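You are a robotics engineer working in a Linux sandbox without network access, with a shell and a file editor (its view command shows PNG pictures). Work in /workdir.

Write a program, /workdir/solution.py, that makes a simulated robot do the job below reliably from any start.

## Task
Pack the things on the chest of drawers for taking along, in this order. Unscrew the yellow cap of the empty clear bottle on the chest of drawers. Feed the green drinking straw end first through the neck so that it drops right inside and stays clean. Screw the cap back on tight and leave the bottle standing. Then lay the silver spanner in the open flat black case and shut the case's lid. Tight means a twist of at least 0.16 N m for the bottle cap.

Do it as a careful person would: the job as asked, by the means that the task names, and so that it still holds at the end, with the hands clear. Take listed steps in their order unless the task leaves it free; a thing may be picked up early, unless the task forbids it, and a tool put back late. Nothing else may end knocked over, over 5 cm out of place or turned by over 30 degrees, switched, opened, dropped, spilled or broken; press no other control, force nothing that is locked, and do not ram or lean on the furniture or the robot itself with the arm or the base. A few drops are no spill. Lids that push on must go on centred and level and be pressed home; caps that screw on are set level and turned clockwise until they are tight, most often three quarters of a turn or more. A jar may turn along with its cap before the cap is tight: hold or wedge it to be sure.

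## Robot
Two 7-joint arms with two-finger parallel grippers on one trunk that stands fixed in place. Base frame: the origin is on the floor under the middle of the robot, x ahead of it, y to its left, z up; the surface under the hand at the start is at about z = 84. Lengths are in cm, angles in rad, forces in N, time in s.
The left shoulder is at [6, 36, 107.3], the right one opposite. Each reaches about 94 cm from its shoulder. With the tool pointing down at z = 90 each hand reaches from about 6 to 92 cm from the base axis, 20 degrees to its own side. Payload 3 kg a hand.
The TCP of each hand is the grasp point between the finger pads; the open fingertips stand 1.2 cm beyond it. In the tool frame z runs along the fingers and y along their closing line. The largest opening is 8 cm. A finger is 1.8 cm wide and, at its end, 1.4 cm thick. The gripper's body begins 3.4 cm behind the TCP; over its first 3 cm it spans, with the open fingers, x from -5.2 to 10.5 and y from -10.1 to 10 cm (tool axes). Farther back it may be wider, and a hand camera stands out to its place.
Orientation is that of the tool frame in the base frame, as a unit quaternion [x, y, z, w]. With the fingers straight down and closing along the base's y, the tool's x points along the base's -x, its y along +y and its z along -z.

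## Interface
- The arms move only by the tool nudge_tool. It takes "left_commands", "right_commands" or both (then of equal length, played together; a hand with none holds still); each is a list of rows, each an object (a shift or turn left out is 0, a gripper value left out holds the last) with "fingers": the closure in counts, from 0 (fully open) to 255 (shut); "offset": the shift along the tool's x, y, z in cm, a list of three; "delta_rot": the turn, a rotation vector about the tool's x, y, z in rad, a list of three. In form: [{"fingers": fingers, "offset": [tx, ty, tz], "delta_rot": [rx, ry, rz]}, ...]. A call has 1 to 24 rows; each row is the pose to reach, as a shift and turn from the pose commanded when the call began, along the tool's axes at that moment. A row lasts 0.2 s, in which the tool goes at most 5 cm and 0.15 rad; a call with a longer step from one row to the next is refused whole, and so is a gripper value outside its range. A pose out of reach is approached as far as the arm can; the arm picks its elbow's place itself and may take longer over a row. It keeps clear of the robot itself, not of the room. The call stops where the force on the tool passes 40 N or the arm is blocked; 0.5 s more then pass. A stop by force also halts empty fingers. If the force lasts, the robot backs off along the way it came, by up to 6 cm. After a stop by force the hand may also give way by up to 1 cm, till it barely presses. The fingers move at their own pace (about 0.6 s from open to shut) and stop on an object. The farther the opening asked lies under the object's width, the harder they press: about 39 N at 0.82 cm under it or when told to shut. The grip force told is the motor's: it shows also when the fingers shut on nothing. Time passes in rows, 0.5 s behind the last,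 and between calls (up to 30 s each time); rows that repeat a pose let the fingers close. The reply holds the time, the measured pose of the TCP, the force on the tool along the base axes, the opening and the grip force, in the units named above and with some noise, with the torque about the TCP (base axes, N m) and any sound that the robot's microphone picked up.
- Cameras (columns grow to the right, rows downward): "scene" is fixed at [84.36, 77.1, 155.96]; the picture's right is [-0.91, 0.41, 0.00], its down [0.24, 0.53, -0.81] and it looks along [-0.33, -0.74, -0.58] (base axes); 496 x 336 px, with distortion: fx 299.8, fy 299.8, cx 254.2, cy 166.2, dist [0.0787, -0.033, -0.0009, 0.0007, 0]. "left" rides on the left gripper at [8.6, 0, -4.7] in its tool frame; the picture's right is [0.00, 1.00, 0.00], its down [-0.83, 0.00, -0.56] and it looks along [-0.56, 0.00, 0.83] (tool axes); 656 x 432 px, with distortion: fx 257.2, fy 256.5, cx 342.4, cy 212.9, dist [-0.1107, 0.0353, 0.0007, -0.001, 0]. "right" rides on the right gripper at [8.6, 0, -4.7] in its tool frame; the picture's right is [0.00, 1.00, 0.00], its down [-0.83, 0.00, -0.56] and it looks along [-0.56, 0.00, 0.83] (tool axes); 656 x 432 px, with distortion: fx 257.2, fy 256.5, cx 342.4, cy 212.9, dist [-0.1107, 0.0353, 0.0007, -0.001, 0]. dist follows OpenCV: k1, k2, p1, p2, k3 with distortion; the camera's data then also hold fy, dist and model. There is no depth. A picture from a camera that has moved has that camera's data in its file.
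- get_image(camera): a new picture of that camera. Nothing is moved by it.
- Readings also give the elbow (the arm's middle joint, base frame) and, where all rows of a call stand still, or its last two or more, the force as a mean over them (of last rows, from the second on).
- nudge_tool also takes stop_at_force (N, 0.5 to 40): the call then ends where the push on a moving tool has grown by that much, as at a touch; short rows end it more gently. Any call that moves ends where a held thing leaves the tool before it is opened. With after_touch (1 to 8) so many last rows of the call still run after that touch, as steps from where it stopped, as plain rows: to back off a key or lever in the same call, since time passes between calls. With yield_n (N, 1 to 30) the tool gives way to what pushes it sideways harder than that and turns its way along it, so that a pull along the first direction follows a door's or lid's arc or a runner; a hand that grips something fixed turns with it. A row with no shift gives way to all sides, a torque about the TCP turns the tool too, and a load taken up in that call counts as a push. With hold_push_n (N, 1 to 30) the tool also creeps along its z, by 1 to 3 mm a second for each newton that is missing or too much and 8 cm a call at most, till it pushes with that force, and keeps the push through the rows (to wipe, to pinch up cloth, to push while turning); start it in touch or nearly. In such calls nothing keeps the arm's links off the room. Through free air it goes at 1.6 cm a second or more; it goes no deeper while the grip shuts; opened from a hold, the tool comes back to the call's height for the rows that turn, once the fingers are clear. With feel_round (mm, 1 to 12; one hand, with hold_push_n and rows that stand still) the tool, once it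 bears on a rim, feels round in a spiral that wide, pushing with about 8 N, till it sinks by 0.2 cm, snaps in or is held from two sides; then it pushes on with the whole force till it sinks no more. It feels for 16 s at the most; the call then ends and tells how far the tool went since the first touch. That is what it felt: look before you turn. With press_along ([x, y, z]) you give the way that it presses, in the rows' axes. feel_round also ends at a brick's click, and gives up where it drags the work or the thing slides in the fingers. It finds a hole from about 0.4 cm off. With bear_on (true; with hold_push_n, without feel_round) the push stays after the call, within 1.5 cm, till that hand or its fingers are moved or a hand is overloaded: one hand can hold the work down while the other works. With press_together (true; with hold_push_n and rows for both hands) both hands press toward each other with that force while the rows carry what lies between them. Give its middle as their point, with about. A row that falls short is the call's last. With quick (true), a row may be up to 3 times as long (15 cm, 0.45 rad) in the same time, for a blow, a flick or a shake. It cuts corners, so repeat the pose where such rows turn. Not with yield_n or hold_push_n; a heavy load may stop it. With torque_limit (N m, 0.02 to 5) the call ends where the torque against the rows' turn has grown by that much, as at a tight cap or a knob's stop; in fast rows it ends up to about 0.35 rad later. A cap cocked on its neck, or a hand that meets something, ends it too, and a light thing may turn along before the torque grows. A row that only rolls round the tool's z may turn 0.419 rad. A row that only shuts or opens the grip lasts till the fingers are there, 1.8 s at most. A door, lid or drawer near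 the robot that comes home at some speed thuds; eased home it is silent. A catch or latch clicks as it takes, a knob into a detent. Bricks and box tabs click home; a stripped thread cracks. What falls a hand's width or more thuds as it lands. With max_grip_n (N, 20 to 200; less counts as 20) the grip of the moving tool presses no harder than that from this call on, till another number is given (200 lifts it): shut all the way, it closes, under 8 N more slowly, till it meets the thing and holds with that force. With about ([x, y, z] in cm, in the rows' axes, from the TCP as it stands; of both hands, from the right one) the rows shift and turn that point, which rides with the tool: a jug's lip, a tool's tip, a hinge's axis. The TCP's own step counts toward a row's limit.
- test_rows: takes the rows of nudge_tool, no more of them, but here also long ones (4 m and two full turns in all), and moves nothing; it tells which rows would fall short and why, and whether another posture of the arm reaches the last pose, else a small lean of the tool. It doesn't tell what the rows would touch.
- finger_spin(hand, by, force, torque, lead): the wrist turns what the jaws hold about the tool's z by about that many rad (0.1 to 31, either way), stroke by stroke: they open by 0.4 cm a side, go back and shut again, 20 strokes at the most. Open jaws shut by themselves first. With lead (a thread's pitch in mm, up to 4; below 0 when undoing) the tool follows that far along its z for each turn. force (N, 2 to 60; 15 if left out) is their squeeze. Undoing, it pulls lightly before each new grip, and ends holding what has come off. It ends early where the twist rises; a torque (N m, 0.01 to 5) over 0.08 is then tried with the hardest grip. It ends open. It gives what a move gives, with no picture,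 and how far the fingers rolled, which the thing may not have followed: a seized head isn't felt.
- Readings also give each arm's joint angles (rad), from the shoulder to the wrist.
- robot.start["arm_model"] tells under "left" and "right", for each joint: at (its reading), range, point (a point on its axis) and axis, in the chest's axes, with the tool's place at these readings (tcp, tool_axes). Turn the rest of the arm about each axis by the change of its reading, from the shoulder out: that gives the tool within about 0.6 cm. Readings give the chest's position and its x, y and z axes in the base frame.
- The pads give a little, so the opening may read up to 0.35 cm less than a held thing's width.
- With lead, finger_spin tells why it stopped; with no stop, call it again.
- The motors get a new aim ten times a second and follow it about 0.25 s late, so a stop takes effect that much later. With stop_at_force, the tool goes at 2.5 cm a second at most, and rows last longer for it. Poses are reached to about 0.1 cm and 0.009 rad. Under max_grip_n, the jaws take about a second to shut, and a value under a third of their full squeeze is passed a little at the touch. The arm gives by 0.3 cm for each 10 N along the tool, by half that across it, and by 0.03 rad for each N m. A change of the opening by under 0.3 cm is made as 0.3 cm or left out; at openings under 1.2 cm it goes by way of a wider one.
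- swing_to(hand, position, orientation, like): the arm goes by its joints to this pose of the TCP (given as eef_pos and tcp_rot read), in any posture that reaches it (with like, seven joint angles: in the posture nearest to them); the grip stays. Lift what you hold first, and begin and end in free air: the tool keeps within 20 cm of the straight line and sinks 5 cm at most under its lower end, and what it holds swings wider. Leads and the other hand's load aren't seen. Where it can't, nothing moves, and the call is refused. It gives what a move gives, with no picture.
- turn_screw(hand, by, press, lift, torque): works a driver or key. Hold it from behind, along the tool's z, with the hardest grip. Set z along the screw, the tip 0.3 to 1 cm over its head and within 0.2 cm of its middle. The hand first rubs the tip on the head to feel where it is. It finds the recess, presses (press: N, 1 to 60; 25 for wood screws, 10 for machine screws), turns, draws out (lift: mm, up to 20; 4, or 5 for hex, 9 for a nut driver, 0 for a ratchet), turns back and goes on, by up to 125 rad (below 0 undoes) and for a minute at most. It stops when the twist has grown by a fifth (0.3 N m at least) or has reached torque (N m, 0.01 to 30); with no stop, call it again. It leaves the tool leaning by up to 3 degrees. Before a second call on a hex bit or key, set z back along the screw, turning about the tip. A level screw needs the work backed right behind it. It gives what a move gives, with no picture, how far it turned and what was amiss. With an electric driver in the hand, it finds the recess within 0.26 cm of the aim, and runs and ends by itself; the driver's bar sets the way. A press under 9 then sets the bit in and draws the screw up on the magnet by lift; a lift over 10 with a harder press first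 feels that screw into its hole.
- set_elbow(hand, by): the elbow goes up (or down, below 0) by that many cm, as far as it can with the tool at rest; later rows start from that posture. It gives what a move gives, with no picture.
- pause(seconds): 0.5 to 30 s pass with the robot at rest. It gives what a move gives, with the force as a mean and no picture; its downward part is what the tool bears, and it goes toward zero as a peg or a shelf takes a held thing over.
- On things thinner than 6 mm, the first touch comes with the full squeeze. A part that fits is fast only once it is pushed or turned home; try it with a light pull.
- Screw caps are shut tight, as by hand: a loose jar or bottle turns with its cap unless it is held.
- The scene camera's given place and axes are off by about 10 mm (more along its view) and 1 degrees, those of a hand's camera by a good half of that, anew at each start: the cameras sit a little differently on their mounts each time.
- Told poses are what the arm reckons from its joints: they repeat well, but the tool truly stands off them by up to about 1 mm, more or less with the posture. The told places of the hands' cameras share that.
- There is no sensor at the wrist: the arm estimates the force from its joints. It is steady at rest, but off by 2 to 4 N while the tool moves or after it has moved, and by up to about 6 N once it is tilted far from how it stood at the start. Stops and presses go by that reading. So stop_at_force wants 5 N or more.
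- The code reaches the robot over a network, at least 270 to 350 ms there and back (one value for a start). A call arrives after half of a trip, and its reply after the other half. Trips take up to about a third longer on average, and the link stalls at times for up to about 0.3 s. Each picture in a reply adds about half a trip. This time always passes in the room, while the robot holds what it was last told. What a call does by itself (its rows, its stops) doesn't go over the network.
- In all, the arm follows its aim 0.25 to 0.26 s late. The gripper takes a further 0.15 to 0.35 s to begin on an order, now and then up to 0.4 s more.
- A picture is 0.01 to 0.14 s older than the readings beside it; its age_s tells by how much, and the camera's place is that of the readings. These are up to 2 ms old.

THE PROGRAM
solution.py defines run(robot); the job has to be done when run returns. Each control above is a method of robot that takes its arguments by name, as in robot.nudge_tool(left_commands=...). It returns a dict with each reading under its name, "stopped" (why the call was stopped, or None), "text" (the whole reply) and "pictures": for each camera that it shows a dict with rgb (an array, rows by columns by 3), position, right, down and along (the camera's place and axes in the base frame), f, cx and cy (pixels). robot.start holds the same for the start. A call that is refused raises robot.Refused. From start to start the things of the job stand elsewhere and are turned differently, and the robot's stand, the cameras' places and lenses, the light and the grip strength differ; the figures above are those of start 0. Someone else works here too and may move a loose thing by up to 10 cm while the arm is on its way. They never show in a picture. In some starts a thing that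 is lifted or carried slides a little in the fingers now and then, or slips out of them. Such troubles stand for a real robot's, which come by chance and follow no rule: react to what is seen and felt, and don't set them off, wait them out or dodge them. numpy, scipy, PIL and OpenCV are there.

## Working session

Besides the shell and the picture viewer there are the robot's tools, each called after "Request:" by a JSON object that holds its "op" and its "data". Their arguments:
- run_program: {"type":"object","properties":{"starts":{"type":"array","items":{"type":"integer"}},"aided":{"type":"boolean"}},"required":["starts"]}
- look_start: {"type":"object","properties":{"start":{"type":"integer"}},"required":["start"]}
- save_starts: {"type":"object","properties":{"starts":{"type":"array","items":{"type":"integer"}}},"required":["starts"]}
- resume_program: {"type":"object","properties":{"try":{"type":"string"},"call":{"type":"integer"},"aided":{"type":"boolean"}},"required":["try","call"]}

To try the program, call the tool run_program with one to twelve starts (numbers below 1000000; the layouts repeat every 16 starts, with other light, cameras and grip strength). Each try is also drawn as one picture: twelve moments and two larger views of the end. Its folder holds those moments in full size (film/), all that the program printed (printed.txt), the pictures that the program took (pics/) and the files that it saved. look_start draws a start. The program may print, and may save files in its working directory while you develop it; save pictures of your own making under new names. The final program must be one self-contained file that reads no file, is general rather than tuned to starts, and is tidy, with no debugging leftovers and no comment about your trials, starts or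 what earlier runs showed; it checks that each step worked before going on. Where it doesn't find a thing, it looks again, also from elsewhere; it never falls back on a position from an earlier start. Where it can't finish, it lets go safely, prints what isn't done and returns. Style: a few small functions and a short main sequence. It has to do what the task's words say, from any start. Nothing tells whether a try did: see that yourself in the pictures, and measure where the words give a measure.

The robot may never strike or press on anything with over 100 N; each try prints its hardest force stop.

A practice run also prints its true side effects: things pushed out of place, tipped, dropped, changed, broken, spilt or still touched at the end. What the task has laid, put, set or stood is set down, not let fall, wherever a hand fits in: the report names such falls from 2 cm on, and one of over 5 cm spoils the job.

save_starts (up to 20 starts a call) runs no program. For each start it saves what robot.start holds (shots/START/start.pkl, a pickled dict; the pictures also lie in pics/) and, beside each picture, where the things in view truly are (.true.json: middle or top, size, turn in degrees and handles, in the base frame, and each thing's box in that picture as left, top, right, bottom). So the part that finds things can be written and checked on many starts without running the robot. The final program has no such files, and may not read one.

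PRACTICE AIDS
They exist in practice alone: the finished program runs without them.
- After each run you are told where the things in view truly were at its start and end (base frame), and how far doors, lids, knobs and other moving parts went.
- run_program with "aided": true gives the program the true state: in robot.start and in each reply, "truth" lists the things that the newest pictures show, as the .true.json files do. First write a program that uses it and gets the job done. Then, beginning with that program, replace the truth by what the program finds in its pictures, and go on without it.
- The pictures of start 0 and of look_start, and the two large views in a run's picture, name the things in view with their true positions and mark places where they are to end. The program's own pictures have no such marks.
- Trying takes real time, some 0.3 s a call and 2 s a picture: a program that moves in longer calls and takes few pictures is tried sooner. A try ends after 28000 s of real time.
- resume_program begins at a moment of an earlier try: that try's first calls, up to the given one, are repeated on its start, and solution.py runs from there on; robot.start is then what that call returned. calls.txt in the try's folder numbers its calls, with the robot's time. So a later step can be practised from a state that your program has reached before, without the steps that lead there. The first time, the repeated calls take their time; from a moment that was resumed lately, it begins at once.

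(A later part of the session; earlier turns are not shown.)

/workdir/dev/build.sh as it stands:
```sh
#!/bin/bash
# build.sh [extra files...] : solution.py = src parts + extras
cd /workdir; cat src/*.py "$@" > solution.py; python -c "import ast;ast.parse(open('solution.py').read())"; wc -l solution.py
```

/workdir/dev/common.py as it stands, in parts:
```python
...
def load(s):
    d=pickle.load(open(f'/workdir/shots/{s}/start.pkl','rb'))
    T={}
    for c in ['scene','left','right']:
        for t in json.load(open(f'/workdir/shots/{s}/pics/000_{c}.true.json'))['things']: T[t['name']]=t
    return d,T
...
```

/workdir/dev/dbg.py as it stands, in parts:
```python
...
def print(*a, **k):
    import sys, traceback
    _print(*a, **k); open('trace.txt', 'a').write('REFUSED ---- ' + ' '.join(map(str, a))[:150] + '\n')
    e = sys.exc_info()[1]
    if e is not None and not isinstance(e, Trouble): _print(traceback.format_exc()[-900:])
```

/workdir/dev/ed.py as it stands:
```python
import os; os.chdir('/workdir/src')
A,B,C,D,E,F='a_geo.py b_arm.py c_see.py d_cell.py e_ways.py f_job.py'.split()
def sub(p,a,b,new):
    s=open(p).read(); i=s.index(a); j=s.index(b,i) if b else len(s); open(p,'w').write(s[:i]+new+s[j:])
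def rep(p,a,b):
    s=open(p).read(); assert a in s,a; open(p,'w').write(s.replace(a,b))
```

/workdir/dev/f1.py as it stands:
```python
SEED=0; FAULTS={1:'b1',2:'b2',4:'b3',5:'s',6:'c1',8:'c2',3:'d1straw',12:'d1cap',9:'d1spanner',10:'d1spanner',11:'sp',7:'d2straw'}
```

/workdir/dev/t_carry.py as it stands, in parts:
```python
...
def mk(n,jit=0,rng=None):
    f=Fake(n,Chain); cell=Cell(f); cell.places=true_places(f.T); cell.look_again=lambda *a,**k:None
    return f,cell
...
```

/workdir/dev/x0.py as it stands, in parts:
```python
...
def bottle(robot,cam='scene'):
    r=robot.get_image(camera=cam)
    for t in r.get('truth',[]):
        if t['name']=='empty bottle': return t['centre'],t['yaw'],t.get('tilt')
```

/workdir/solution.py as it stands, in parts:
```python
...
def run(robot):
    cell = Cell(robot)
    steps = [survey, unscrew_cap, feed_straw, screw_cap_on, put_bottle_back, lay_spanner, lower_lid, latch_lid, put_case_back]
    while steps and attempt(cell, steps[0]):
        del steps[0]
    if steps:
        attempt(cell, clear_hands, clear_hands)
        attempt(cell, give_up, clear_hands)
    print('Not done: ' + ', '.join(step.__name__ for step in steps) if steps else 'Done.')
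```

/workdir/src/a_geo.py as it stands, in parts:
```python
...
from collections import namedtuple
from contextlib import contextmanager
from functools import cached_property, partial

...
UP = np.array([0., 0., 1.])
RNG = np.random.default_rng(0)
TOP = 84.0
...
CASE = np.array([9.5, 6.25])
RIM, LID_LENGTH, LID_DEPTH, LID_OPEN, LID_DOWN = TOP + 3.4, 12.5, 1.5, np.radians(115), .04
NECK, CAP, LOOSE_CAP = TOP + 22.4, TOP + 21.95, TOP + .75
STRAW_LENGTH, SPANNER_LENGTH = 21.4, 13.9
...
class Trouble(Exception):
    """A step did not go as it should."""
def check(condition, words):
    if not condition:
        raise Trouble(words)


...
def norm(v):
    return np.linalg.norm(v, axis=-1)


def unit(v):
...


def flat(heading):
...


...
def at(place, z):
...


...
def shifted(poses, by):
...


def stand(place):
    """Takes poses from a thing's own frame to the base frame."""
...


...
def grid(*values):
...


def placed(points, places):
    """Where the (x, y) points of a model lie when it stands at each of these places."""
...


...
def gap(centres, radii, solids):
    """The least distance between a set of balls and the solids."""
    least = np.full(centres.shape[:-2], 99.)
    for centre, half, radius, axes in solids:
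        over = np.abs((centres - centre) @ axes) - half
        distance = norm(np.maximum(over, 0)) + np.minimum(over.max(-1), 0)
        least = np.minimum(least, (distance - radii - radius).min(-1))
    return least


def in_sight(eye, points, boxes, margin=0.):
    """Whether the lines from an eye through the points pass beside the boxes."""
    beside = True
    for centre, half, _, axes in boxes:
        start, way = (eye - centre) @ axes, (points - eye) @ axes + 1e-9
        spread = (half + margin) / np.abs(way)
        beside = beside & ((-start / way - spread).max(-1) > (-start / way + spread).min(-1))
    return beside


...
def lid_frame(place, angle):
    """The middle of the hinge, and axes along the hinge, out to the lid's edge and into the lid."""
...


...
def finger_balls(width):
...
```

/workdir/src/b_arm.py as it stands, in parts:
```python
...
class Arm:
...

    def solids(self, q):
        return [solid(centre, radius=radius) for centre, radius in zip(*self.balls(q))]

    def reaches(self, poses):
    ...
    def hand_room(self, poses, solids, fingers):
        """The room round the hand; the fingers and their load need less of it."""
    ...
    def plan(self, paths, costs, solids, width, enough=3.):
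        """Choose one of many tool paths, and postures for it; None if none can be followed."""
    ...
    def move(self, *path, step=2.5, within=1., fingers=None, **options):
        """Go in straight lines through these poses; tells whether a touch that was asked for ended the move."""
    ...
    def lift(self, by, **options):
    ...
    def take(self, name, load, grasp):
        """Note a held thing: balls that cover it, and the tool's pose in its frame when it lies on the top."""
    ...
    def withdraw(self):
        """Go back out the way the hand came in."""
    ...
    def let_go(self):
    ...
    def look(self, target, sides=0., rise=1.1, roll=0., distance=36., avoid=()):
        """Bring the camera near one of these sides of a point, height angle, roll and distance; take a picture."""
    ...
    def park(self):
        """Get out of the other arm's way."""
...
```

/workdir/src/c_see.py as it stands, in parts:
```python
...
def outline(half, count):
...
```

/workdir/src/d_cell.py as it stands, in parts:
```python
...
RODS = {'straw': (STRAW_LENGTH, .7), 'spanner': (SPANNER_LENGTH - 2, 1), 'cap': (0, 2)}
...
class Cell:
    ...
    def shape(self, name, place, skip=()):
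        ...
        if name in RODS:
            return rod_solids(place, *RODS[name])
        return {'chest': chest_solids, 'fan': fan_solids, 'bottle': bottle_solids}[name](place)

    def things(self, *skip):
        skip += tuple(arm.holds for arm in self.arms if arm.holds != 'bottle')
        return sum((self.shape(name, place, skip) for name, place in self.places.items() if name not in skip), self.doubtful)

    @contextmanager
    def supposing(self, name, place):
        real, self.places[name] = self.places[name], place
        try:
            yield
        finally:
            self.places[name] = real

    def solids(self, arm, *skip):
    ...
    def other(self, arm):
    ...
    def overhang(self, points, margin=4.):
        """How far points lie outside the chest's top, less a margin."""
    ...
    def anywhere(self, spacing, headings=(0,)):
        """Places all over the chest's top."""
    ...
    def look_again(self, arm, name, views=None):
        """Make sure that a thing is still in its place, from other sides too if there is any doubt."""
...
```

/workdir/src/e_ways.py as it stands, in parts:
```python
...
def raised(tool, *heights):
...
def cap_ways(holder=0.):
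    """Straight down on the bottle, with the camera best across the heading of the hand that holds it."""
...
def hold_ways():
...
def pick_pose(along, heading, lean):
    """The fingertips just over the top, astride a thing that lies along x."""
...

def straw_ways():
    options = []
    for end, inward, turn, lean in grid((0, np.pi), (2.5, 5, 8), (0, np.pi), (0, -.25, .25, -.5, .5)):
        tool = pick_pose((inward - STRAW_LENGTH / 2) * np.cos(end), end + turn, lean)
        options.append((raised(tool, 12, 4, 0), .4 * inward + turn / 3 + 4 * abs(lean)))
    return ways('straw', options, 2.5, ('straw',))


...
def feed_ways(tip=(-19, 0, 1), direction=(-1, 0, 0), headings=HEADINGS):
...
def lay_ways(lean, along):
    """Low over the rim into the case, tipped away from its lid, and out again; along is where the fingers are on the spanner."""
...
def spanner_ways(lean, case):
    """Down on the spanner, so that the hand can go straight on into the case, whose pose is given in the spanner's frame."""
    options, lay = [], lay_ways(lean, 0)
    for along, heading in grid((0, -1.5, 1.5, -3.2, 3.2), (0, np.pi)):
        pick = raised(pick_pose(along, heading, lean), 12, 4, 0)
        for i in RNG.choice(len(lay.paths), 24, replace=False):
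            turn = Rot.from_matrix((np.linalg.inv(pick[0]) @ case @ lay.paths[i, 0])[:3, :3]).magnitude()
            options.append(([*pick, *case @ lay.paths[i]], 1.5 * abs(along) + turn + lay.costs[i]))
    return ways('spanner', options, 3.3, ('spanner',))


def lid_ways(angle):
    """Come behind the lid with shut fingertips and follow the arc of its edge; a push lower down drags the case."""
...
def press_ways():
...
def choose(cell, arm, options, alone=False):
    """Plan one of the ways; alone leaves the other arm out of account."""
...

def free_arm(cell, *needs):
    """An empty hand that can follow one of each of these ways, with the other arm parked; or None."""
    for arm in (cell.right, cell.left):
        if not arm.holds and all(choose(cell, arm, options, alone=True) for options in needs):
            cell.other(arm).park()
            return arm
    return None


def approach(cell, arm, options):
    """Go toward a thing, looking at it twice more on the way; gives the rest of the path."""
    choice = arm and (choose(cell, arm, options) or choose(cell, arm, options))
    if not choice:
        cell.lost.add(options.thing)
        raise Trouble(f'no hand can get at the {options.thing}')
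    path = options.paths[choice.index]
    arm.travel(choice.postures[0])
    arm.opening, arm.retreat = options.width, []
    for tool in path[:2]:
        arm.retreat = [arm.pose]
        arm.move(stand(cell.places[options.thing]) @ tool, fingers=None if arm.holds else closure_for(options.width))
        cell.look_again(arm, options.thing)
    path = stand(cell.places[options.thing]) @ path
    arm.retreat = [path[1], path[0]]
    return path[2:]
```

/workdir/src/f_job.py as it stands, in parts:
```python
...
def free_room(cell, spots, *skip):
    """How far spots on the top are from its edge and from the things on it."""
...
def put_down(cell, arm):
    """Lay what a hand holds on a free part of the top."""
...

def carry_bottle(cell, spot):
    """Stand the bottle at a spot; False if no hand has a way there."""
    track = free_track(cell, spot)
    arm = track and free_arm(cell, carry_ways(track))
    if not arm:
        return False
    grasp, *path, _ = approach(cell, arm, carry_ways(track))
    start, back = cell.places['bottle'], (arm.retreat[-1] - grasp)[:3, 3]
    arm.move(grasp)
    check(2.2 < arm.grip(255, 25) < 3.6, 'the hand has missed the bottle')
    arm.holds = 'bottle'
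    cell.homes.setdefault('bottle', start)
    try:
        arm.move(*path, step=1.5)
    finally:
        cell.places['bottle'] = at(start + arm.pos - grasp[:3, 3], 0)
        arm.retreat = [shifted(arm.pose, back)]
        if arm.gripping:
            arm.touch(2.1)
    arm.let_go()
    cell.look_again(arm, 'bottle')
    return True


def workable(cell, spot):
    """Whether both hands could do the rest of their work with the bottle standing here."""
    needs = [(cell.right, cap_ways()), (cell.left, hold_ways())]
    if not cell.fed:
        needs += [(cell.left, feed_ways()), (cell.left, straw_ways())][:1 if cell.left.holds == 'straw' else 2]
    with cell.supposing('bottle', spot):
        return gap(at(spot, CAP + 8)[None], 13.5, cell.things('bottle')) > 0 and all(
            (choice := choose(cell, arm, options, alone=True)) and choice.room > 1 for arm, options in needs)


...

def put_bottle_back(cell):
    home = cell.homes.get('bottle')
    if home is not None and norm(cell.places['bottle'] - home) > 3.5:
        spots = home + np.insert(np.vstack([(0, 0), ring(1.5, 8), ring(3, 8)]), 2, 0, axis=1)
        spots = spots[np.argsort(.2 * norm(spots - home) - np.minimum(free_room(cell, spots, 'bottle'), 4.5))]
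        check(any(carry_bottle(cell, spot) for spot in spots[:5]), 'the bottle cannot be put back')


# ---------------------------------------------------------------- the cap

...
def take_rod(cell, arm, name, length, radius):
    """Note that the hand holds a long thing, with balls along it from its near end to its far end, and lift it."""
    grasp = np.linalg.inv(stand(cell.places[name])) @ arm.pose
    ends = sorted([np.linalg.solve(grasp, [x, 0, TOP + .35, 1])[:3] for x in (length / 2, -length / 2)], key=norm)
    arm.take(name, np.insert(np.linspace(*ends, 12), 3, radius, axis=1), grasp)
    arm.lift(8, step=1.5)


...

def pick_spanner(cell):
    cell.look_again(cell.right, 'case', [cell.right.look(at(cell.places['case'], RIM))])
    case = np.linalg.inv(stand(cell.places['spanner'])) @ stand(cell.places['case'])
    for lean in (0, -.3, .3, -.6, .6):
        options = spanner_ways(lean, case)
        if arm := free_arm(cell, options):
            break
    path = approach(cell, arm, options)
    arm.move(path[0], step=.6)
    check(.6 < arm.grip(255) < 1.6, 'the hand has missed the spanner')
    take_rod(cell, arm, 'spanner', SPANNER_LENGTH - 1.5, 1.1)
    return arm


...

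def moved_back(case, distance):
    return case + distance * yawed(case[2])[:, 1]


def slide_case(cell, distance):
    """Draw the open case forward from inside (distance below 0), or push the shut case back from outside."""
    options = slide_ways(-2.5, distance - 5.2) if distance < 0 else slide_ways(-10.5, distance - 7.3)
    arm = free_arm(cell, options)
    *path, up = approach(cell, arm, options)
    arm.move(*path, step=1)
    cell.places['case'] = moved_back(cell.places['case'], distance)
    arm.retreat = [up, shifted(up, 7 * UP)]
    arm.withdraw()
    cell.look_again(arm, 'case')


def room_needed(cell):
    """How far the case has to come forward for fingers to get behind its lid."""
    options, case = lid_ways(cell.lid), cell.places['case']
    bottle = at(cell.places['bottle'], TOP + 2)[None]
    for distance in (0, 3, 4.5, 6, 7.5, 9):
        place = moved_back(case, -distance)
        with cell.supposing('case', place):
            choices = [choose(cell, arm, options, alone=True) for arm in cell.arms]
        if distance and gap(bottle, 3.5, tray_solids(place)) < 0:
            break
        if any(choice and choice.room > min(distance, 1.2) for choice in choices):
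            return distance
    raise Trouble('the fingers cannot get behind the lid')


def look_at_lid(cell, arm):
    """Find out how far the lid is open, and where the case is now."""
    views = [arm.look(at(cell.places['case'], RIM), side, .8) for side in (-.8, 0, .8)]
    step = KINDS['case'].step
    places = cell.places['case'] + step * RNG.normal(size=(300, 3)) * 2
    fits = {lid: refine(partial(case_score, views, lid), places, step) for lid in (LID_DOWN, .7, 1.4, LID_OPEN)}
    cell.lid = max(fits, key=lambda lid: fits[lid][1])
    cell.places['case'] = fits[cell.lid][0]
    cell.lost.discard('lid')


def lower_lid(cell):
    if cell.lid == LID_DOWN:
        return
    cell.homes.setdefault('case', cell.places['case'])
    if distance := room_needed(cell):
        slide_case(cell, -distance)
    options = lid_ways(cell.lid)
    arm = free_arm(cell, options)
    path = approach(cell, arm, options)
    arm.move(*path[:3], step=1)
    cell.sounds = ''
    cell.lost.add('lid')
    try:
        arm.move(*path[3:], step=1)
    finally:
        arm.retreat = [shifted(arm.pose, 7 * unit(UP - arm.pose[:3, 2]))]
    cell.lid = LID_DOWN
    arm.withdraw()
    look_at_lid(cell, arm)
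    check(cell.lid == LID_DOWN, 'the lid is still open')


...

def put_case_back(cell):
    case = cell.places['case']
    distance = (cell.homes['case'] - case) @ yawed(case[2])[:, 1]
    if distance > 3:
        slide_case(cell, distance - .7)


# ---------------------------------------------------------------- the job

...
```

View /workdir/dev/lay.png

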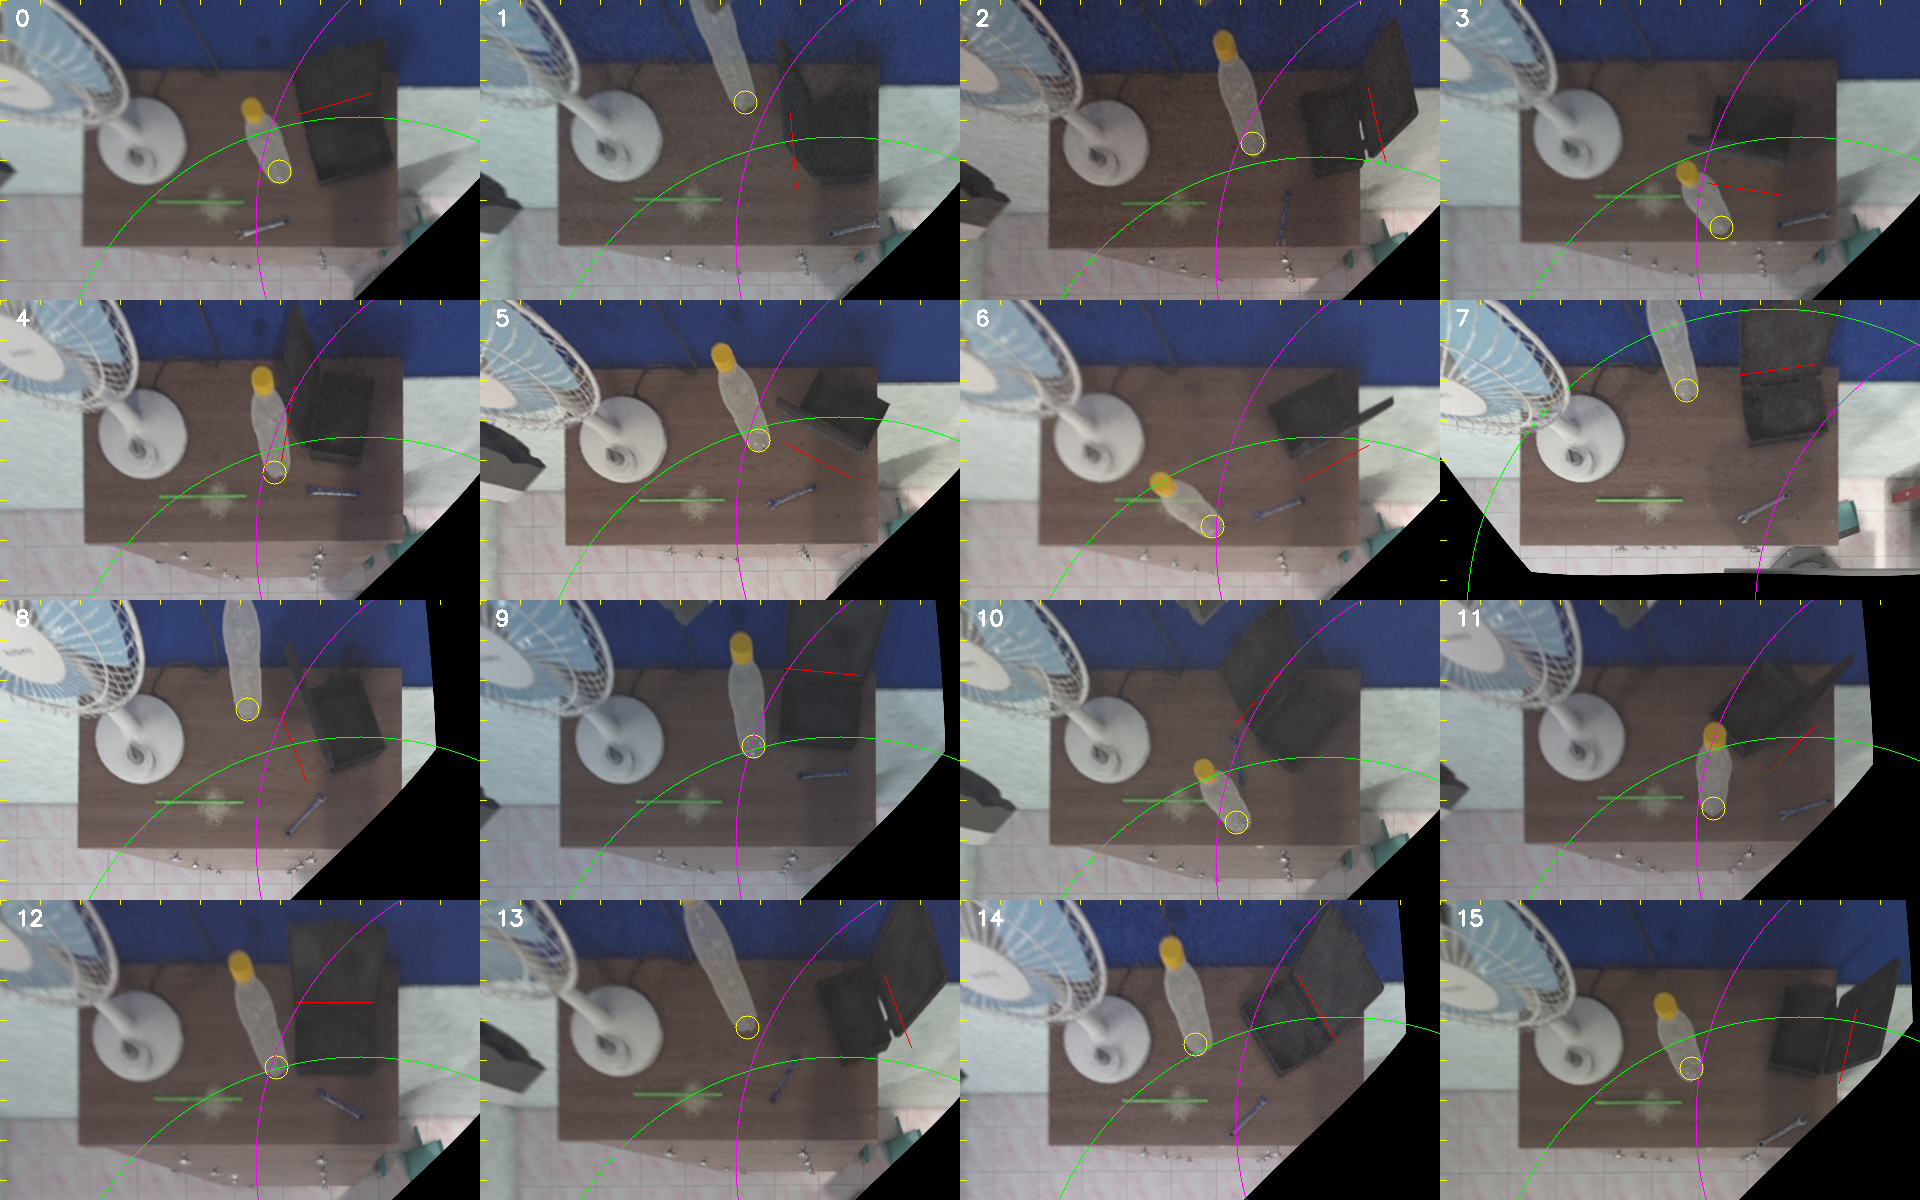

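```bash
cd /workdir/dev && python - <<'E'
from ed import *
sub(A,"    least = np.full(centres.shape[:-2], 99.)","def in_sight",'''    points, least = centres.reshape(-1, 3).T.copy(), np.full(centres.size // 3, 99.)
    for centre, half, radius, axes in solids:
        over = np.abs(axes.T @ (points - centre[:, None])) - half[:, None]
        least = np.minimum(least, np.sqrt((np.maximum(over, 0) ** 2).sum(0)) + np.minimum(over.max(0), 0) - radius)
    return (least.reshape(centres.shape[:-1]) - radii).min(-1)


''')
E
cat > t_mc.py <<'E'
from t_carry import *
name=sys.argv[1]; rng=np.random.default_rng(1); g=Arm.grip
def grip(self,c,force=200):
    g(self,225 if c==255 and name!='straw' else c); return self.width
Arm.grip=grip; Arm.has_load=lambda s:True
for n in range(16):
    out=[]
    for rep in range(int(sys.argv[2])):
        f,cell=mk(n); real=cell.places[name]
        for _ in range(3000):
            p=real+rng.uniform(4,10)*flat(rng.uniform(0,6.3)); p[2]+=rng.normal()*.3
            if name=='case': pts=np.insert(placed(outline(CASE,6),p),2,TOP+1,axis=1); r=.5
            else: pts=np.insert(placed(grid(np.linspace(-.5,.5,7)*RODS[name][0],[0]),p),2,TOP+1,axis=1); r=3
            col=np.vstack([pts+h*UP for h in (0,5,10,14)])
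            if cell.overhang(pts,1).max()==0 and gap(col,r,cell.things(name,'chest'))>0:
                if name!='case': break
                h,ax=lid_frame(p,LID_OPEN)
                if gap(h+grid((-9.5,-5,0,5,9.5),(4,8,12.5),[-1.5])@ax.T,.3,cell.things(name))>0: break
        else: out.append('none'); continue
        cell.places[name]=p; t0=time.time()
        try:
            if name=='straw':
                cell.right.park(); ok=choose(cell,cell.left,straw_ways(),alone=True)
                if not ok:
                    del cell.places['bottle']; ok=choose(cell,cell.left,straw_ways(),alone=True); check(ok,'left cannot; right %s'%bool(choose(cell,cell.right,straw_ways(),alone=True)))
            else:
                del cell.places['straw']
                arm=pick_spanner(cell)
                middle, axis = arm.load[:, :3].mean(0), unit(arm.load[-1, :3] - arm.load[0, :3])
                approach(cell, arm, lay_ways(-np.arctan(axis[2] / axis[0]), middle[0]))
                if name=='case': arm.holds=None; del cell.places['spanner']; room_needed(cell)
            out.append(f'ok{time.time()-t0:.0f}')
        except Trouble as e: out.append(f'{e} {(p-real).round(1)}')
    print(n,' | '.join(out),flush=True)
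E
export OMP_NUM_THREADS=1; (python t_mc.py spanner 5 > /tmp/a.txt 2>&1; python t_mc.py straw 6 > /tmp/c.txt 2>&1) & python t_mc.py case 3 > /tmp/b.txt 2>&1; wait; cat /tmp/a.txt /tmp/b.txt /tmp/c.txt
```

```text
0 ok2 | ok2 | ok2 | ok2 | ok2
1 ok2 | ok2 | ok2 | ok2 | ok2
2 ok2 | ok2 | ok2 | ok2 | ok2
3 ok2 | ok2 | ok2 | ok2 | ok2
4 ok2 | ok1 | ok1 | ok2 | ok1
5 ok2 | no hand can get at the spanner [ 6.9  3.  -0.2] | ok2 | ok2 | no hand can get at the spanner [ 7.5  2.3 -0.3]
6 ok2 | ok2 | ok2 | ok2 | ok2
7 ok0 | ok0 | ok1 | ok0 | ok1
8 ok2 | ok2 | ok2 | ok2 | ok2
9 ok1 | ok1 | ok1 | ok1 | ok1
10 no hand can get at the spanner [2.7 4.6 0.1] | no hand can get at the spanner [ 2.1  3.4 -0.2] | no hand can get at the spanner [ 7.7  5.4 -0. ] | ok2 | no hand can get at the spanner [8.6 1.1 0.2]
11 no hand can get at the spanner [6.4 1.  0.2] | no hand can get at the spanner [7.3 4.3 0.1] | ok1 | ok2 | ok2
12 ok1 | ok2 | ok1 | ok1 | ok1
13 ok1 | ok1 | ok2 | ok2 | ok2
14 ok2 | ok2 | ok2 | ok2 | ok2
15 ok1 | ok2 | ok2 | ok2 | ok1
0 ok2 | ok2 | ok2
1 ok3 | ok1 | ok1
2 ok1 | ok2 | ok2
3 ok2 | ok2 | ok3
4 ok2 | ok2 | ok1
5 ok2 | ok2 | no hand can get at the spanner [4.9 2.5 0.6]
6 no hand can get at the spanner [5.5 8.  0. ] | ok2 | ok2
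7 ok1 | ok1 | ok1
8 ok3 | ok2 | ok2
9 no hand can get at the spanner [-2.7  3.   0.4] | ok1 | no hand can get at the spanner [-5.6  6.7  0.1]
10 no hand can get at the spanner [-7.7  6.3  0.3] | no hand can get at the spanner [-2.9  4.1  0.4] | no hand can get at the spanner [-5.4  5.8 -0.3]
11 no hand can get at the spanner [ 3.4  2.5 -0.2] | no hand can get at the spanner [-8.4  3.7  0. ] | ok2
12 ok1 | ok1 | no hand can get at the spanner [-4.3  1.8 -0.4]
13 ok2 | ok2 | ok2
14 ok2 | no hand can get at the case [ 6.1 -0.1 -0.3] | ok2
15 ok3 | no hand can get at the spanner [-3.7  7.9 -1.1] | ok1
0 ok0 | ok0 | ok0 | ok0 | ok0 | ok0
1 ok0 | ok0 | ok0 | left cannot; right False [1.7 6.4 0.1] | ok0 | ok0
2 ok0 | ok0 | ok0 | ok0 | ok0 | ok0
3 ok0 | ok0 | left cannot; right False [2.5 7.3 0.5] | left cannot; right False [3.2 9.4 0.2] | ok0 | ok0
4 ok0 | ok0 | ok0 | left cannot; right False [2.4 9.  0.4] | ok0 | ok0
5 ok0 | ok0 | ok0 | ok0 | ok0 | ok0
6 ok0 | ok0 | left cannot; right False [1.7 8.9 0.2] | ok0 | ok0 | left cannot; right False [0.8 5.7 0.2]
7 ok0 | ok0 | ok0 | ok0 | ok0 | ok0
8 ok0 | ok0 | left cannot; right False [0.1 4.3 0.3] | ok0 | ok0 | left cannot; right False [0.9 7.8 0.4]
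9 ok0 | left cannot; right False [0.6 4.3 0.3] | ok0 | ok0 | ok0 | left cannot; right False [2.5 9.4 0.3]
10 left cannot; right False [1.  6.1 0.3] | left cannot; right True [-1.1 -5.3  0.7] | ok0 | ok0 | ok0 | left cannot; right False [0.4 5.1 0.4]
11 ok0 | ok0 | ok0 | ok0 | ok0 | ok0
12 ok0 | left cannot; right False [2.6 7.2 0.2] | ok0 | ok0 | ok0 | ok0
13 ok0 | ok0 | ok0 | ok0 | ok0 | ok0
14 left cannot; right False [3.  8.7 0.4] | ok0 | ok0 | ok0 | ok0 | left cannot; right False [1.6 8.7 0.4]
15 ok0 | ok0 | ok0 | ok0 | ok0 | ok0
```

```bash
cd /workdir/dev && cat > t_st.py <<'E'
from t_carry import *
for n,d in [(1,[1.7,6.4,.1]),(3,[2.5,7.3,.5]),(8,[.1,4.3,.3]),(9,[2.5,9.4,.3]),(10,[-1.1,-5.3,.7]),(14,[3,8.7,.4])]:
    f,cell=mk(n); cell.places['straw']=cell.places['straw']+d; del cell.places['bottle']; arm=cell.left
    o=straw_ways(); P=stand(cell.places['straw'])@o.paths
    r=arm.reaches(P).all(1); S=cell.solids(arm,'straw','right')
    room=arm.hand_room(P,S,finger_balls(2.5)).min(1)
    print(n,cell.places['straw'],cell.places['fan'],'reach',r.sum(),'room',(room>.2).sum(),'both',(r&(room>.2)).sum(),'nosolids',bool(arm.plan(P,o.costs,[],2.5)), bool(arm.plan(P[r&(room>.2)],o.costs[r&(room>.2)],[],2.5)))
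E
python t_st.py
```

```text
1 [79.3  27.4   0.89] [96.48 20.65 -0.79] reach 50 room 0 both 0 nosolids True False
3 [80.1  28.3   1.29] [96.48 20.65 -0.79] reach 58 room 0 both 0 nosolids True False
8 [77.7  25.3   1.09] [96.48 20.65 -0.79] reach 56 room 1 both 1 nosolids True True
9 [80.1  30.4   1.09] [96.48 20.65 -0.79] reach 50 room 0 both 0 nosolids True False
10 [80.   12.2   1.49] [99.98 17.15 -0.79] reach 44 room 2 both 0 nosolids True False
14 [80.6  36.8   1.19] [96.48 27.75 -0.79] reach 50 room 0 both 0 nosolids True False
```

```bash
cd /workdir/dev && python - <<'E'
from ed import *
rep(E,'''def straw_ways():
    options = []
    for end, inward, turn, lean in grid((0, np.pi), (2.5, 5, 8), (0, np.pi), (0, -.25, .25, -.5, .5)):
        tool = pick_pose((inward - STRAW_LENGTH / 2) * np.cos(end), end + turn, lean)
        options.append((raised(tool, 12, 4, 0), .4 * inward + turn / 3 + 4 * abs(lean)))
''','''def pick_path(along, heading, lean):
    tool = pick_pose(along, heading, lean)
    return [shifted(tool, 4 * UP - 8 * tool[:3, 2]), *raised(tool, 4, 0)]


def straw_ways():
    options = []
    for end, inward, turn, lean in grid((0, np.pi), (2.5, 5, 8), (0, np.pi), np.linspace(-1, 1, 9)):
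        path = pick_path((inward - STRAW_LENGTH / 2) * np.cos(end), end + turn, lean)
        options.append((path, .4 * inward + turn / 3 + 3 * abs(lean) + 4 * lean ** 2))
''')
rep(E,"pick = raised(pick_pose(along, heading, lean), 12, 4, 0)","pick = pick_path(along, heading, lean)")
rep(F,'''    arm.take(name, np.insert(np.linspace(*ends, 12), 3, radius, axis=1), grasp)
    arm.lift(8, step=1.5)
''','''    above, entry = arm.retreat
    arm.take(name, np.insert(np.linspace(*ends, 12), 3, radius, axis=1), grasp)
    arm.move(above, (above + entry) / 2, step=1.5)
''')
rep(F,"for lean in (0, -.3, .3, -.6, .6):","for lean in (0, -.3, .3, -.6, .6, -.9, .9):")
E
cat >> t_mc.py <<'E'
E
sed -i "s/        except Trouble as e: out.append(f'{e} {(p-real).round(1)}')/        except Trouble as e:\n            why=''\n            if 'spanner' in str(e):\n                del cell.places['bottle']\n                try: pick_spanner(cell); why='BOTTLE'\n                except Trouble: why='OTHER'\n            out.append(f'{e} {why} {(p-real).round(1)}')/" t_mc.py
export OMP_NUM_THREADS=1; (python t_mc.py spanner 5 > /tmp/a.txt 2>&1; python t_mc.py straw 6 > /tmp/c.txt 2>&1) & python t_mc.py case 5 > /tmp/b.txt 2>&1; wait; cat /tmp/a.txt /tmp/b.txt /tmp/c.txt | grep '\['
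```

```text
5 ok2 | no hand can get at the spanner BOTTLE [ 6.9  3.  -0.2] | ok2 | ok2 | no hand can get at the spanner BOTTLE [ 7.5  2.3 -0.3]
10 no hand can get at the spanner BOTTLE [2.7 4.6 0.1] | no hand can get at the spanner BOTTLE [ 2.1  3.4 -0.2] | no hand can get at the spanner BOTTLE [ 7.7  5.4 -0. ] | ok2 | no hand can get at the spanner BOTTLE [8.6 1.1 0.2]
11 no hand can get at the spanner OTHER [6.4 1.  0.2] | no hand can get at the spanner BOTTLE [7.3 4.3 0.1] | ok2 | ok2 | ok1
4 no hand can get at the spanner OTHER [-3.9  1.3  0.3] | ok1 | ok2 | ok2 | ok1
5 ok2 | ok2 | ok2 | ok3 | no hand can get at the spanner BOTTLE [-1.5  6.2  0.6]
6 no hand can get at the spanner OTHER [-1.2  8.7  0. ] | ok2 | no hand can get at the spanner BOTTLE [2.4 9.  0.4] | no hand can get at the spanner BOTTLE [-3.1  3.3 -0.4] | no hand can get at the spanner BOTTLE [-3.6  7.5  0.2]
8 ok2 | no hand can get at the spanner BOTTLE [-5.6  6.7  0.1] | ok2 | ok2 | ok2
9 no hand can get at the spanner OTHER [-1.2  5.1  0.2] | no hand can get at the spanner OTHER [-6.7  7.2  0. ] | no hand can get at the spanner OTHER [-1.8  4.1  0.3] | ok2 | no hand can get at the spanner OTHER [-7.1  5.8 -0.2]
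10 no hand can get at the spanner BOTTLE [-4.5 -1.3  0.3] | ok2 | ok2 | no hand can get at the spanner OTHER [-1.4  6.5 -0.8] | no hand can get at the spanner OTHER [-4.6  7.   0.1]
11 no hand can get at the spanner OTHER [-8.2  4.8 -0.1] | ok2 | ok2 | ok2 | no hand can get at the spanner BOTTLE [ 5.3  7.4 -0.3]
12 the fingers cannot get behind the lid  [ 9.3 -2.2  0.1] | the fingers cannot get behind the lid  [ 6.3 -3.3 -0.1] | no hand can get at the spanner OTHER [-4.6  1.2 -0.4] | ok1 | ok1
14 ok3 | ok3 | no hand can get at the spanner BOTTLE [ 4.5  7.2 -0.8] | no hand can get at the spanner BOTTLE [ 8.3  4.4 -0.3] | ok2
3 ok0 | ok0 | left cannot; right False  [2.5 7.3 0.5] | ok0 | ok0 | ok0
10 ok0 | left cannot; right True  [-1.1 -5.3  0.7] | ok0 | ok0 | ok0 | ok0
```

```bash
cd /workdir/dev && python - <<'E'
from ed import *
sub(F,"def workable(cell, spot):","def put_bottle_back",'''def move_bottle(cell, doable):
    """Stand the bottle at a free spot that makes some work doable."""
    spots = cell.anywhere(2)
    room = free_room(cell, spots, 'bottle')
    stretch = np.maximum(norm(spots - at(cell.right.shoulder, 0)) - 68, 0)
    costs = stretch - 1.5 * np.minimum(room, 10) + .15 * norm(spots - cell.places['bottle']) + RNG.uniform(0, 2, len(spots))
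    for spot in [spots[i] for i in np.argsort(costs) if room[i] > 5.5][:40]:
        if cell.supposing('bottle', spot, doable) and carry_bottle(cell, spot):
            return


def bottle_workable(cell):
    """Whether both hands can do the rest of their work on the bottle."""
    needs = [(cell.right, cap_ways()), (cell.left, hold_ways())]
    if not cell.fed:
        needs += [(cell.left, feed_ways()), (cell.left, straw_ways())][:1 if cell.left.holds == 'straw' else 2]
    return gap(at(cell.places['bottle'], CAP + 8)[None], 13.5, cell.things('bottle')) > 0 and all(
        (choice := choose(cell, arm, options, alone=True)) and choice.room > 1 for arm, options in needs)


def make_workable(cell):
    """Stand the bottle elsewhere if the hands cannot work on it where it is."""
    if cell.work_spot is not None and norm(cell.places['bottle'] - cell.work_spot) < 1.5:
        return
    if not any(bottle_workable(cell) for _ in range(2)):
        if cell.left.holds == 'straw':
            put_down(cell, cell.left)
        elif cell.left.holds:
            cell.left.let_go()
        move_bottle(cell, bottle_workable)
    cell.work_spot = cell.places['bottle']


''')
sub(D,"    @contextmanager","    def solids",'''    def supposing(self, name, place, question):
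        """The answer to a question about the cell if a thing stood at another place."""
        real, self.places[name] = self.places[name], place
        try:
            return question(self)
        finally:
            self.places[name] = real

''')
rep(A,"from contextlib import contextmanager\n","")
s=open(F).read(); i=s.index("def moved_back"); j=s.index("def room_needed"); k=s.index("def look_at_lid"); slide=s[i:j]; s=s[:i]+s[k:]
i=s.index("def put_case_back"); j=s.index("# ---------------------------------------------------------------- the job"); back=s[i:j]; s=s[:i]+s[j:]
i=s.index("# ---------------------------------------------------------------- the cap")
s=s[:i]+slide+'''def case_shift(cell, doable):
    """How far the case has to come forward to make some work doable; None if that is of no help."""
    for distance in (0, 4, 6, 7.5, 9):
        place = moved_back(cell.places['case'], -distance)
        front = np.insert(placed(grid(np.linspace(-1, 1, 15), [-1]) * CASE, place), 2, TOP + 1, axis=1)
        if distance and (cell.overhang(place, 5) or gap(front, .5, cell.things('case')) < 0):
            break
        if cell.supposing('case', place, doable):
            return distance
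    return None


def make_room(cell, doable):
    """Draw the case forward and stand the bottle aside, as far as some work on the case needs it."""
    def possible(cell):
        return case_shift(cell, doable) is not None

    cell.homes.setdefault('case', cell.places['case'])
    if not possible(cell) and cell.supposing('bottle', np.array([-100., 0, 0]), possible):
        move_bottle(cell, possible)
    if distance := case_shift(cell, doable):
        slide_case(cell, -distance)


'''+back+s[i:]
open(F,'w').write(s)
sub(F,"def pick_spanner","    arm.move(path[0], step=.6)",'''def spanner_plan(cell):
    """The ways, with the least lean of the hand, on which the spanner can be taken into the case; or None."""
    case = np.linalg.inv(stand(cell.places['spanner'])) @ stand(cell.places['case'])
    plans = (spanner_ways(lean, case) for lean in (0, -.3, .3, -.6, .6, -.9, .9))
    return next((options for options in plans if any(choose(cell, arm, options, alone=True) for arm in cell.arms)), None)


def pick_spanner(cell):
    cell.look_again(cell.right, 'case', [cell.right.look(at(cell.places['case'], RIM))])
    make_room(cell, spanner_plan)
    options = spanner_plan(cell)
    cell.doubt(options, 'spanner')
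    arm = free_arm(cell, options)
    path = approach(cell, arm, options)
''')
rep(F,"""    path = approach(cell, arm, options)
    arm.move(path[0], step=.6)""","""    arm.move(approach(cell, arm, options)[0], step=.6)""")
rep(F,'''def lower_lid(cell):''','''def lid_reachable(cell):
    options = lid_ways(cell.lid)
    return any((choice := choose(cell, arm, options, alone=True)) and choice.room > .6 for arm in cell.arms)


def lower_lid(cell):''')
rep(F,'''    cell.homes.setdefault('case', cell.places['case'])
    if distance := room_needed(cell):
        slide_case(cell, -distance)
''','''    make_room(cell, lid_reachable)
''')
rep(F,"cell.doubt(options, 'spanner')","check_way(cell, options, 'spanner')")
rep(E,'''    if not choice:
        cell.lost.add(options.thing)
        raise Trouble(f'no hand can get at the {options.thing}')
''','''    check_way(cell, choice, options.thing)
''')
rep(E,'''def approach(''','''def check_way(cell, way, name):
    """A thing that there is no way to may not be where it seems to be."""
    if not way:
        cell.lost.add(name)
        raise Trouble(f'no hand can get at the {name}')


def approach(''')
sub(E,"def free_arm","            cell.other(arm).park()",'''def free_arm(cell, options):
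    """An empty hand that can follow one of these ways, with the other arm parked; or None."""
    for arm in (cell.right, cell.left):
        if not arm.holds and choose(cell, arm, options, alone=True):
''')
E
cat > t_mc.py <<'E'
from t_carry import *
import logs
name=sys.argv[1]; rng=np.random.default_rng(int(sys.argv[3])); g=Arm.grip; ev=[]
def grip(self,c,force=200):
    g(self,(160 if force==25 else 225) if c==255 else c); return self.width
Arm.grip=grip; Arm.has_load=lambda s:True; Arm.touch=lambda s,d,f=5:True
for fn in ('carry_bottle','slide_case'):
    def w(cell,a,old=getattr(logs,fn),fn=fn):
        r=old(cell,a); ev.append(fn[0]+(f'{a:.0f}' if fn[0]=='s' else str(r)[0])); return r
    setattr(logs,fn,w)
for n in range(16):
    out=[]
    for rep in range(int(sys.argv[2])):
        f,cell=mk(n); ev.clear(); del cell.places['straw']; p=real=np.zeros(3)
        if name!='none':
          real=cell.places[name]
          for _ in range(3000):
            p=real+rng.uniform(4,10)*flat(rng.uniform(0,6.3)); p[2]+=rng.normal()*.3
            if name=='case': pts=np.insert(placed(outline(CASE,6),p),2,TOP+1,axis=1); r=.5
            else: pts=np.insert(placed(grid(np.linspace(-.5,.5,7)*RODS[name][0],[0]),p),2,TOP+1,axis=1); r=3
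            col=np.vstack([pts+h*UP for h in (0,5,10,14)])
            if cell.overhang(pts,1).max()==0 and gap(col,max(r,2),cell.things(name,'chest'))>0:
                if name!='case': break
                h,ax=lid_frame(p,LID_OPEN)
                if gap(h+grid((-9.5,-5,0,5,9.5),(4,8,12.5),[-1.5])@ax.T,.3,cell.things(name))>0: break
          else: out.append('none'); continue
          cell.places[name]=p
        t0=time.time()
        try:
            arm=pick_spanner(cell)
            middle, axis = arm.load[:, :3].mean(0), unit(arm.load[-1, :3] - arm.load[0, :3]); ev.append(f'L{axis[2]:.1f}'*bool(abs(axis[2])>.1))
            _,*arm.retreat=approach(cell, arm, lay_ways(-np.arctan(axis[2] / axis[0]), middle[0]))
            arm.let_go(); del cell.places['spanner']; ev.append('/'); make_room(cell,lid_reachable); o=lid_ways(cell.lid); arm=free_arm(cell,o); approach(cell,arm,o); arm.withdraw()
            cell.lid=LID_DOWN; arm=free_arm(cell,press_ways()); ev.append('/'); approach(cell,arm,press_ways()); arm.withdraw(); ev.append('/')
            put_case_back(cell); put_bottle_back(cell)
            out.append(f'ok{time.time()-t0:.0f}'+''.join(ev).replace('///',''))
        except Trouble as e:
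            out.append(f'{"".join(ev)} {e} {(p-real).round(1)}')
    print(n,' | '.join(out),flush=True)
E
export OMP_NUM_THREADS=1; (python t_mc.py none 2 0 > /tmp/c.txt 2>&1; python t_mc.py spanner 3 1 > /tmp/a.txt 2>&1) & timeout 560 python t_mc.py case 4 1 > /tmp/b.txt 2>&1; wait; cat /tmp/c.txt /tmp/a.txt /tmp/b.txt
```

```text
0 ok4 | ok3
1 ok3 | ok3
2 ok4 | ok4
3 ok4 | ok4
4 ok3 | ok3
5 ok3 | ok3
6 ok4 | ok4
7 ok4/s-6//s5 | ok3/s-6//s5
8 ok4 | ok4
9 ok4/s-6//s5 | ok4/s-6//s5
10 ok3 | ok3
11 ok4 | ok4
12 ok2 | ok2
13 ok3 | ok3
14 ok4 | ok4
15 ok3 | ok3
0 ok3 | ok3 | ok3
1 ok4 | ok4 | ok4
2 ok4 | ok4 | ok4
3 ok4 | ok4 | ok4
4 ok2 | ok3 | ok2
5 s-4L0.3/// no hand can get at the case [ 4.6  1.4 -0.2] | ok4 | ok4
      (row short) right [ 45. -10.  96.]
6 ok4 | ok4 | ok5L0.6
7 ok4/s-6//s5 | ok6L0.3/s-6//s5 | ok4/s-6//s5
8 ok4 | ok4 | ok4
9 ok4/s-6//s5 |  no hand can get at the spanner [ 4.9  0.7 -0.2] | ok4/s-6//s5
10 ok5s-8L-0.3s7 | ok20cTs-9L0.6s8cT | ok24cTs-8L0.6s7cT
11 ok4 | ok4L-0.6 | ok4
12 ok3 | ok2 | ok2
13 ok4 | ok3 | ok3
14 ok3 | ok4 | ok4
15 ok3 | ok3 | ok4
0 ok4/s-4//s3 | ok5/s-6//s5 | ok5/s-6//s5 | ok4/s-4//s3
1 ok3 | ok3 | ok2 | ok3
2 ok4 | ok3 | ok3L0.3 | ok4L0.3
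3 ok3 | ok4 | ok3 | ok3
4 ok3 | ok4 | ok3 | ok4
5 ok4L0.3 | ok4L0.3 | ok4L0.3 |  no hand can get at the spanner [4.  1.9 0.4]
6 ok4s-4L0.3s3 | ok4s-4s3 | ok4 | ok5s-4s3
7 ok2 | ok4L0.3/s-4//s3 | ok3 | ok3/s-4//s3
8 ok4 | ok4 | ok4 | ok4
9 ok3/s-4//s3 | ok4/s-8//s7 | ok4/s-6//s5 | ok3/s-4//s3
10 ok3 | ok3 | ok5s-6s5 | ok3
11 ok4L0.6 | ok4 | ok4 |  no hand can get at the spanner [5.2 8.  0. ]
12 ok3/s-4//s3 | ok3 | ok4/s-4//s3 | ok3
13 ok4 | ok4 | ok4 | ok4
14 ok4 | ok4L0.3 | ok4 | ok4
15 ok3 | ok3 | ok4 | ok4
```

```bash
cd /workdir/dev && python - <<'E'
from ed import *
rep(F,"    steps = [survey, unscrew_cap, feed_straw, screw_cap_on, put_bottle_back, lay_spanner, lower_lid, latch_lid, put_case_back]","""    steps = [survey, unscrew_cap, feed_straw, screw_cap_on, put_bottle_back,
             lay_spanner, lower_lid, latch_lid, put_case_back, put_bottle_back]""")
E
echo "SEED=0; FAULTS={2:'b2',3:'d1straw',5:'d1spanner',8:'d2spanner'}" > f1.py; ./build.sh dev/dbg.py dev/xlay.py dev/f1.py dev/inject.py; python -m pyflakes ../solution.py 2>/dev/null | head
```

```text
1660 solution.py
```

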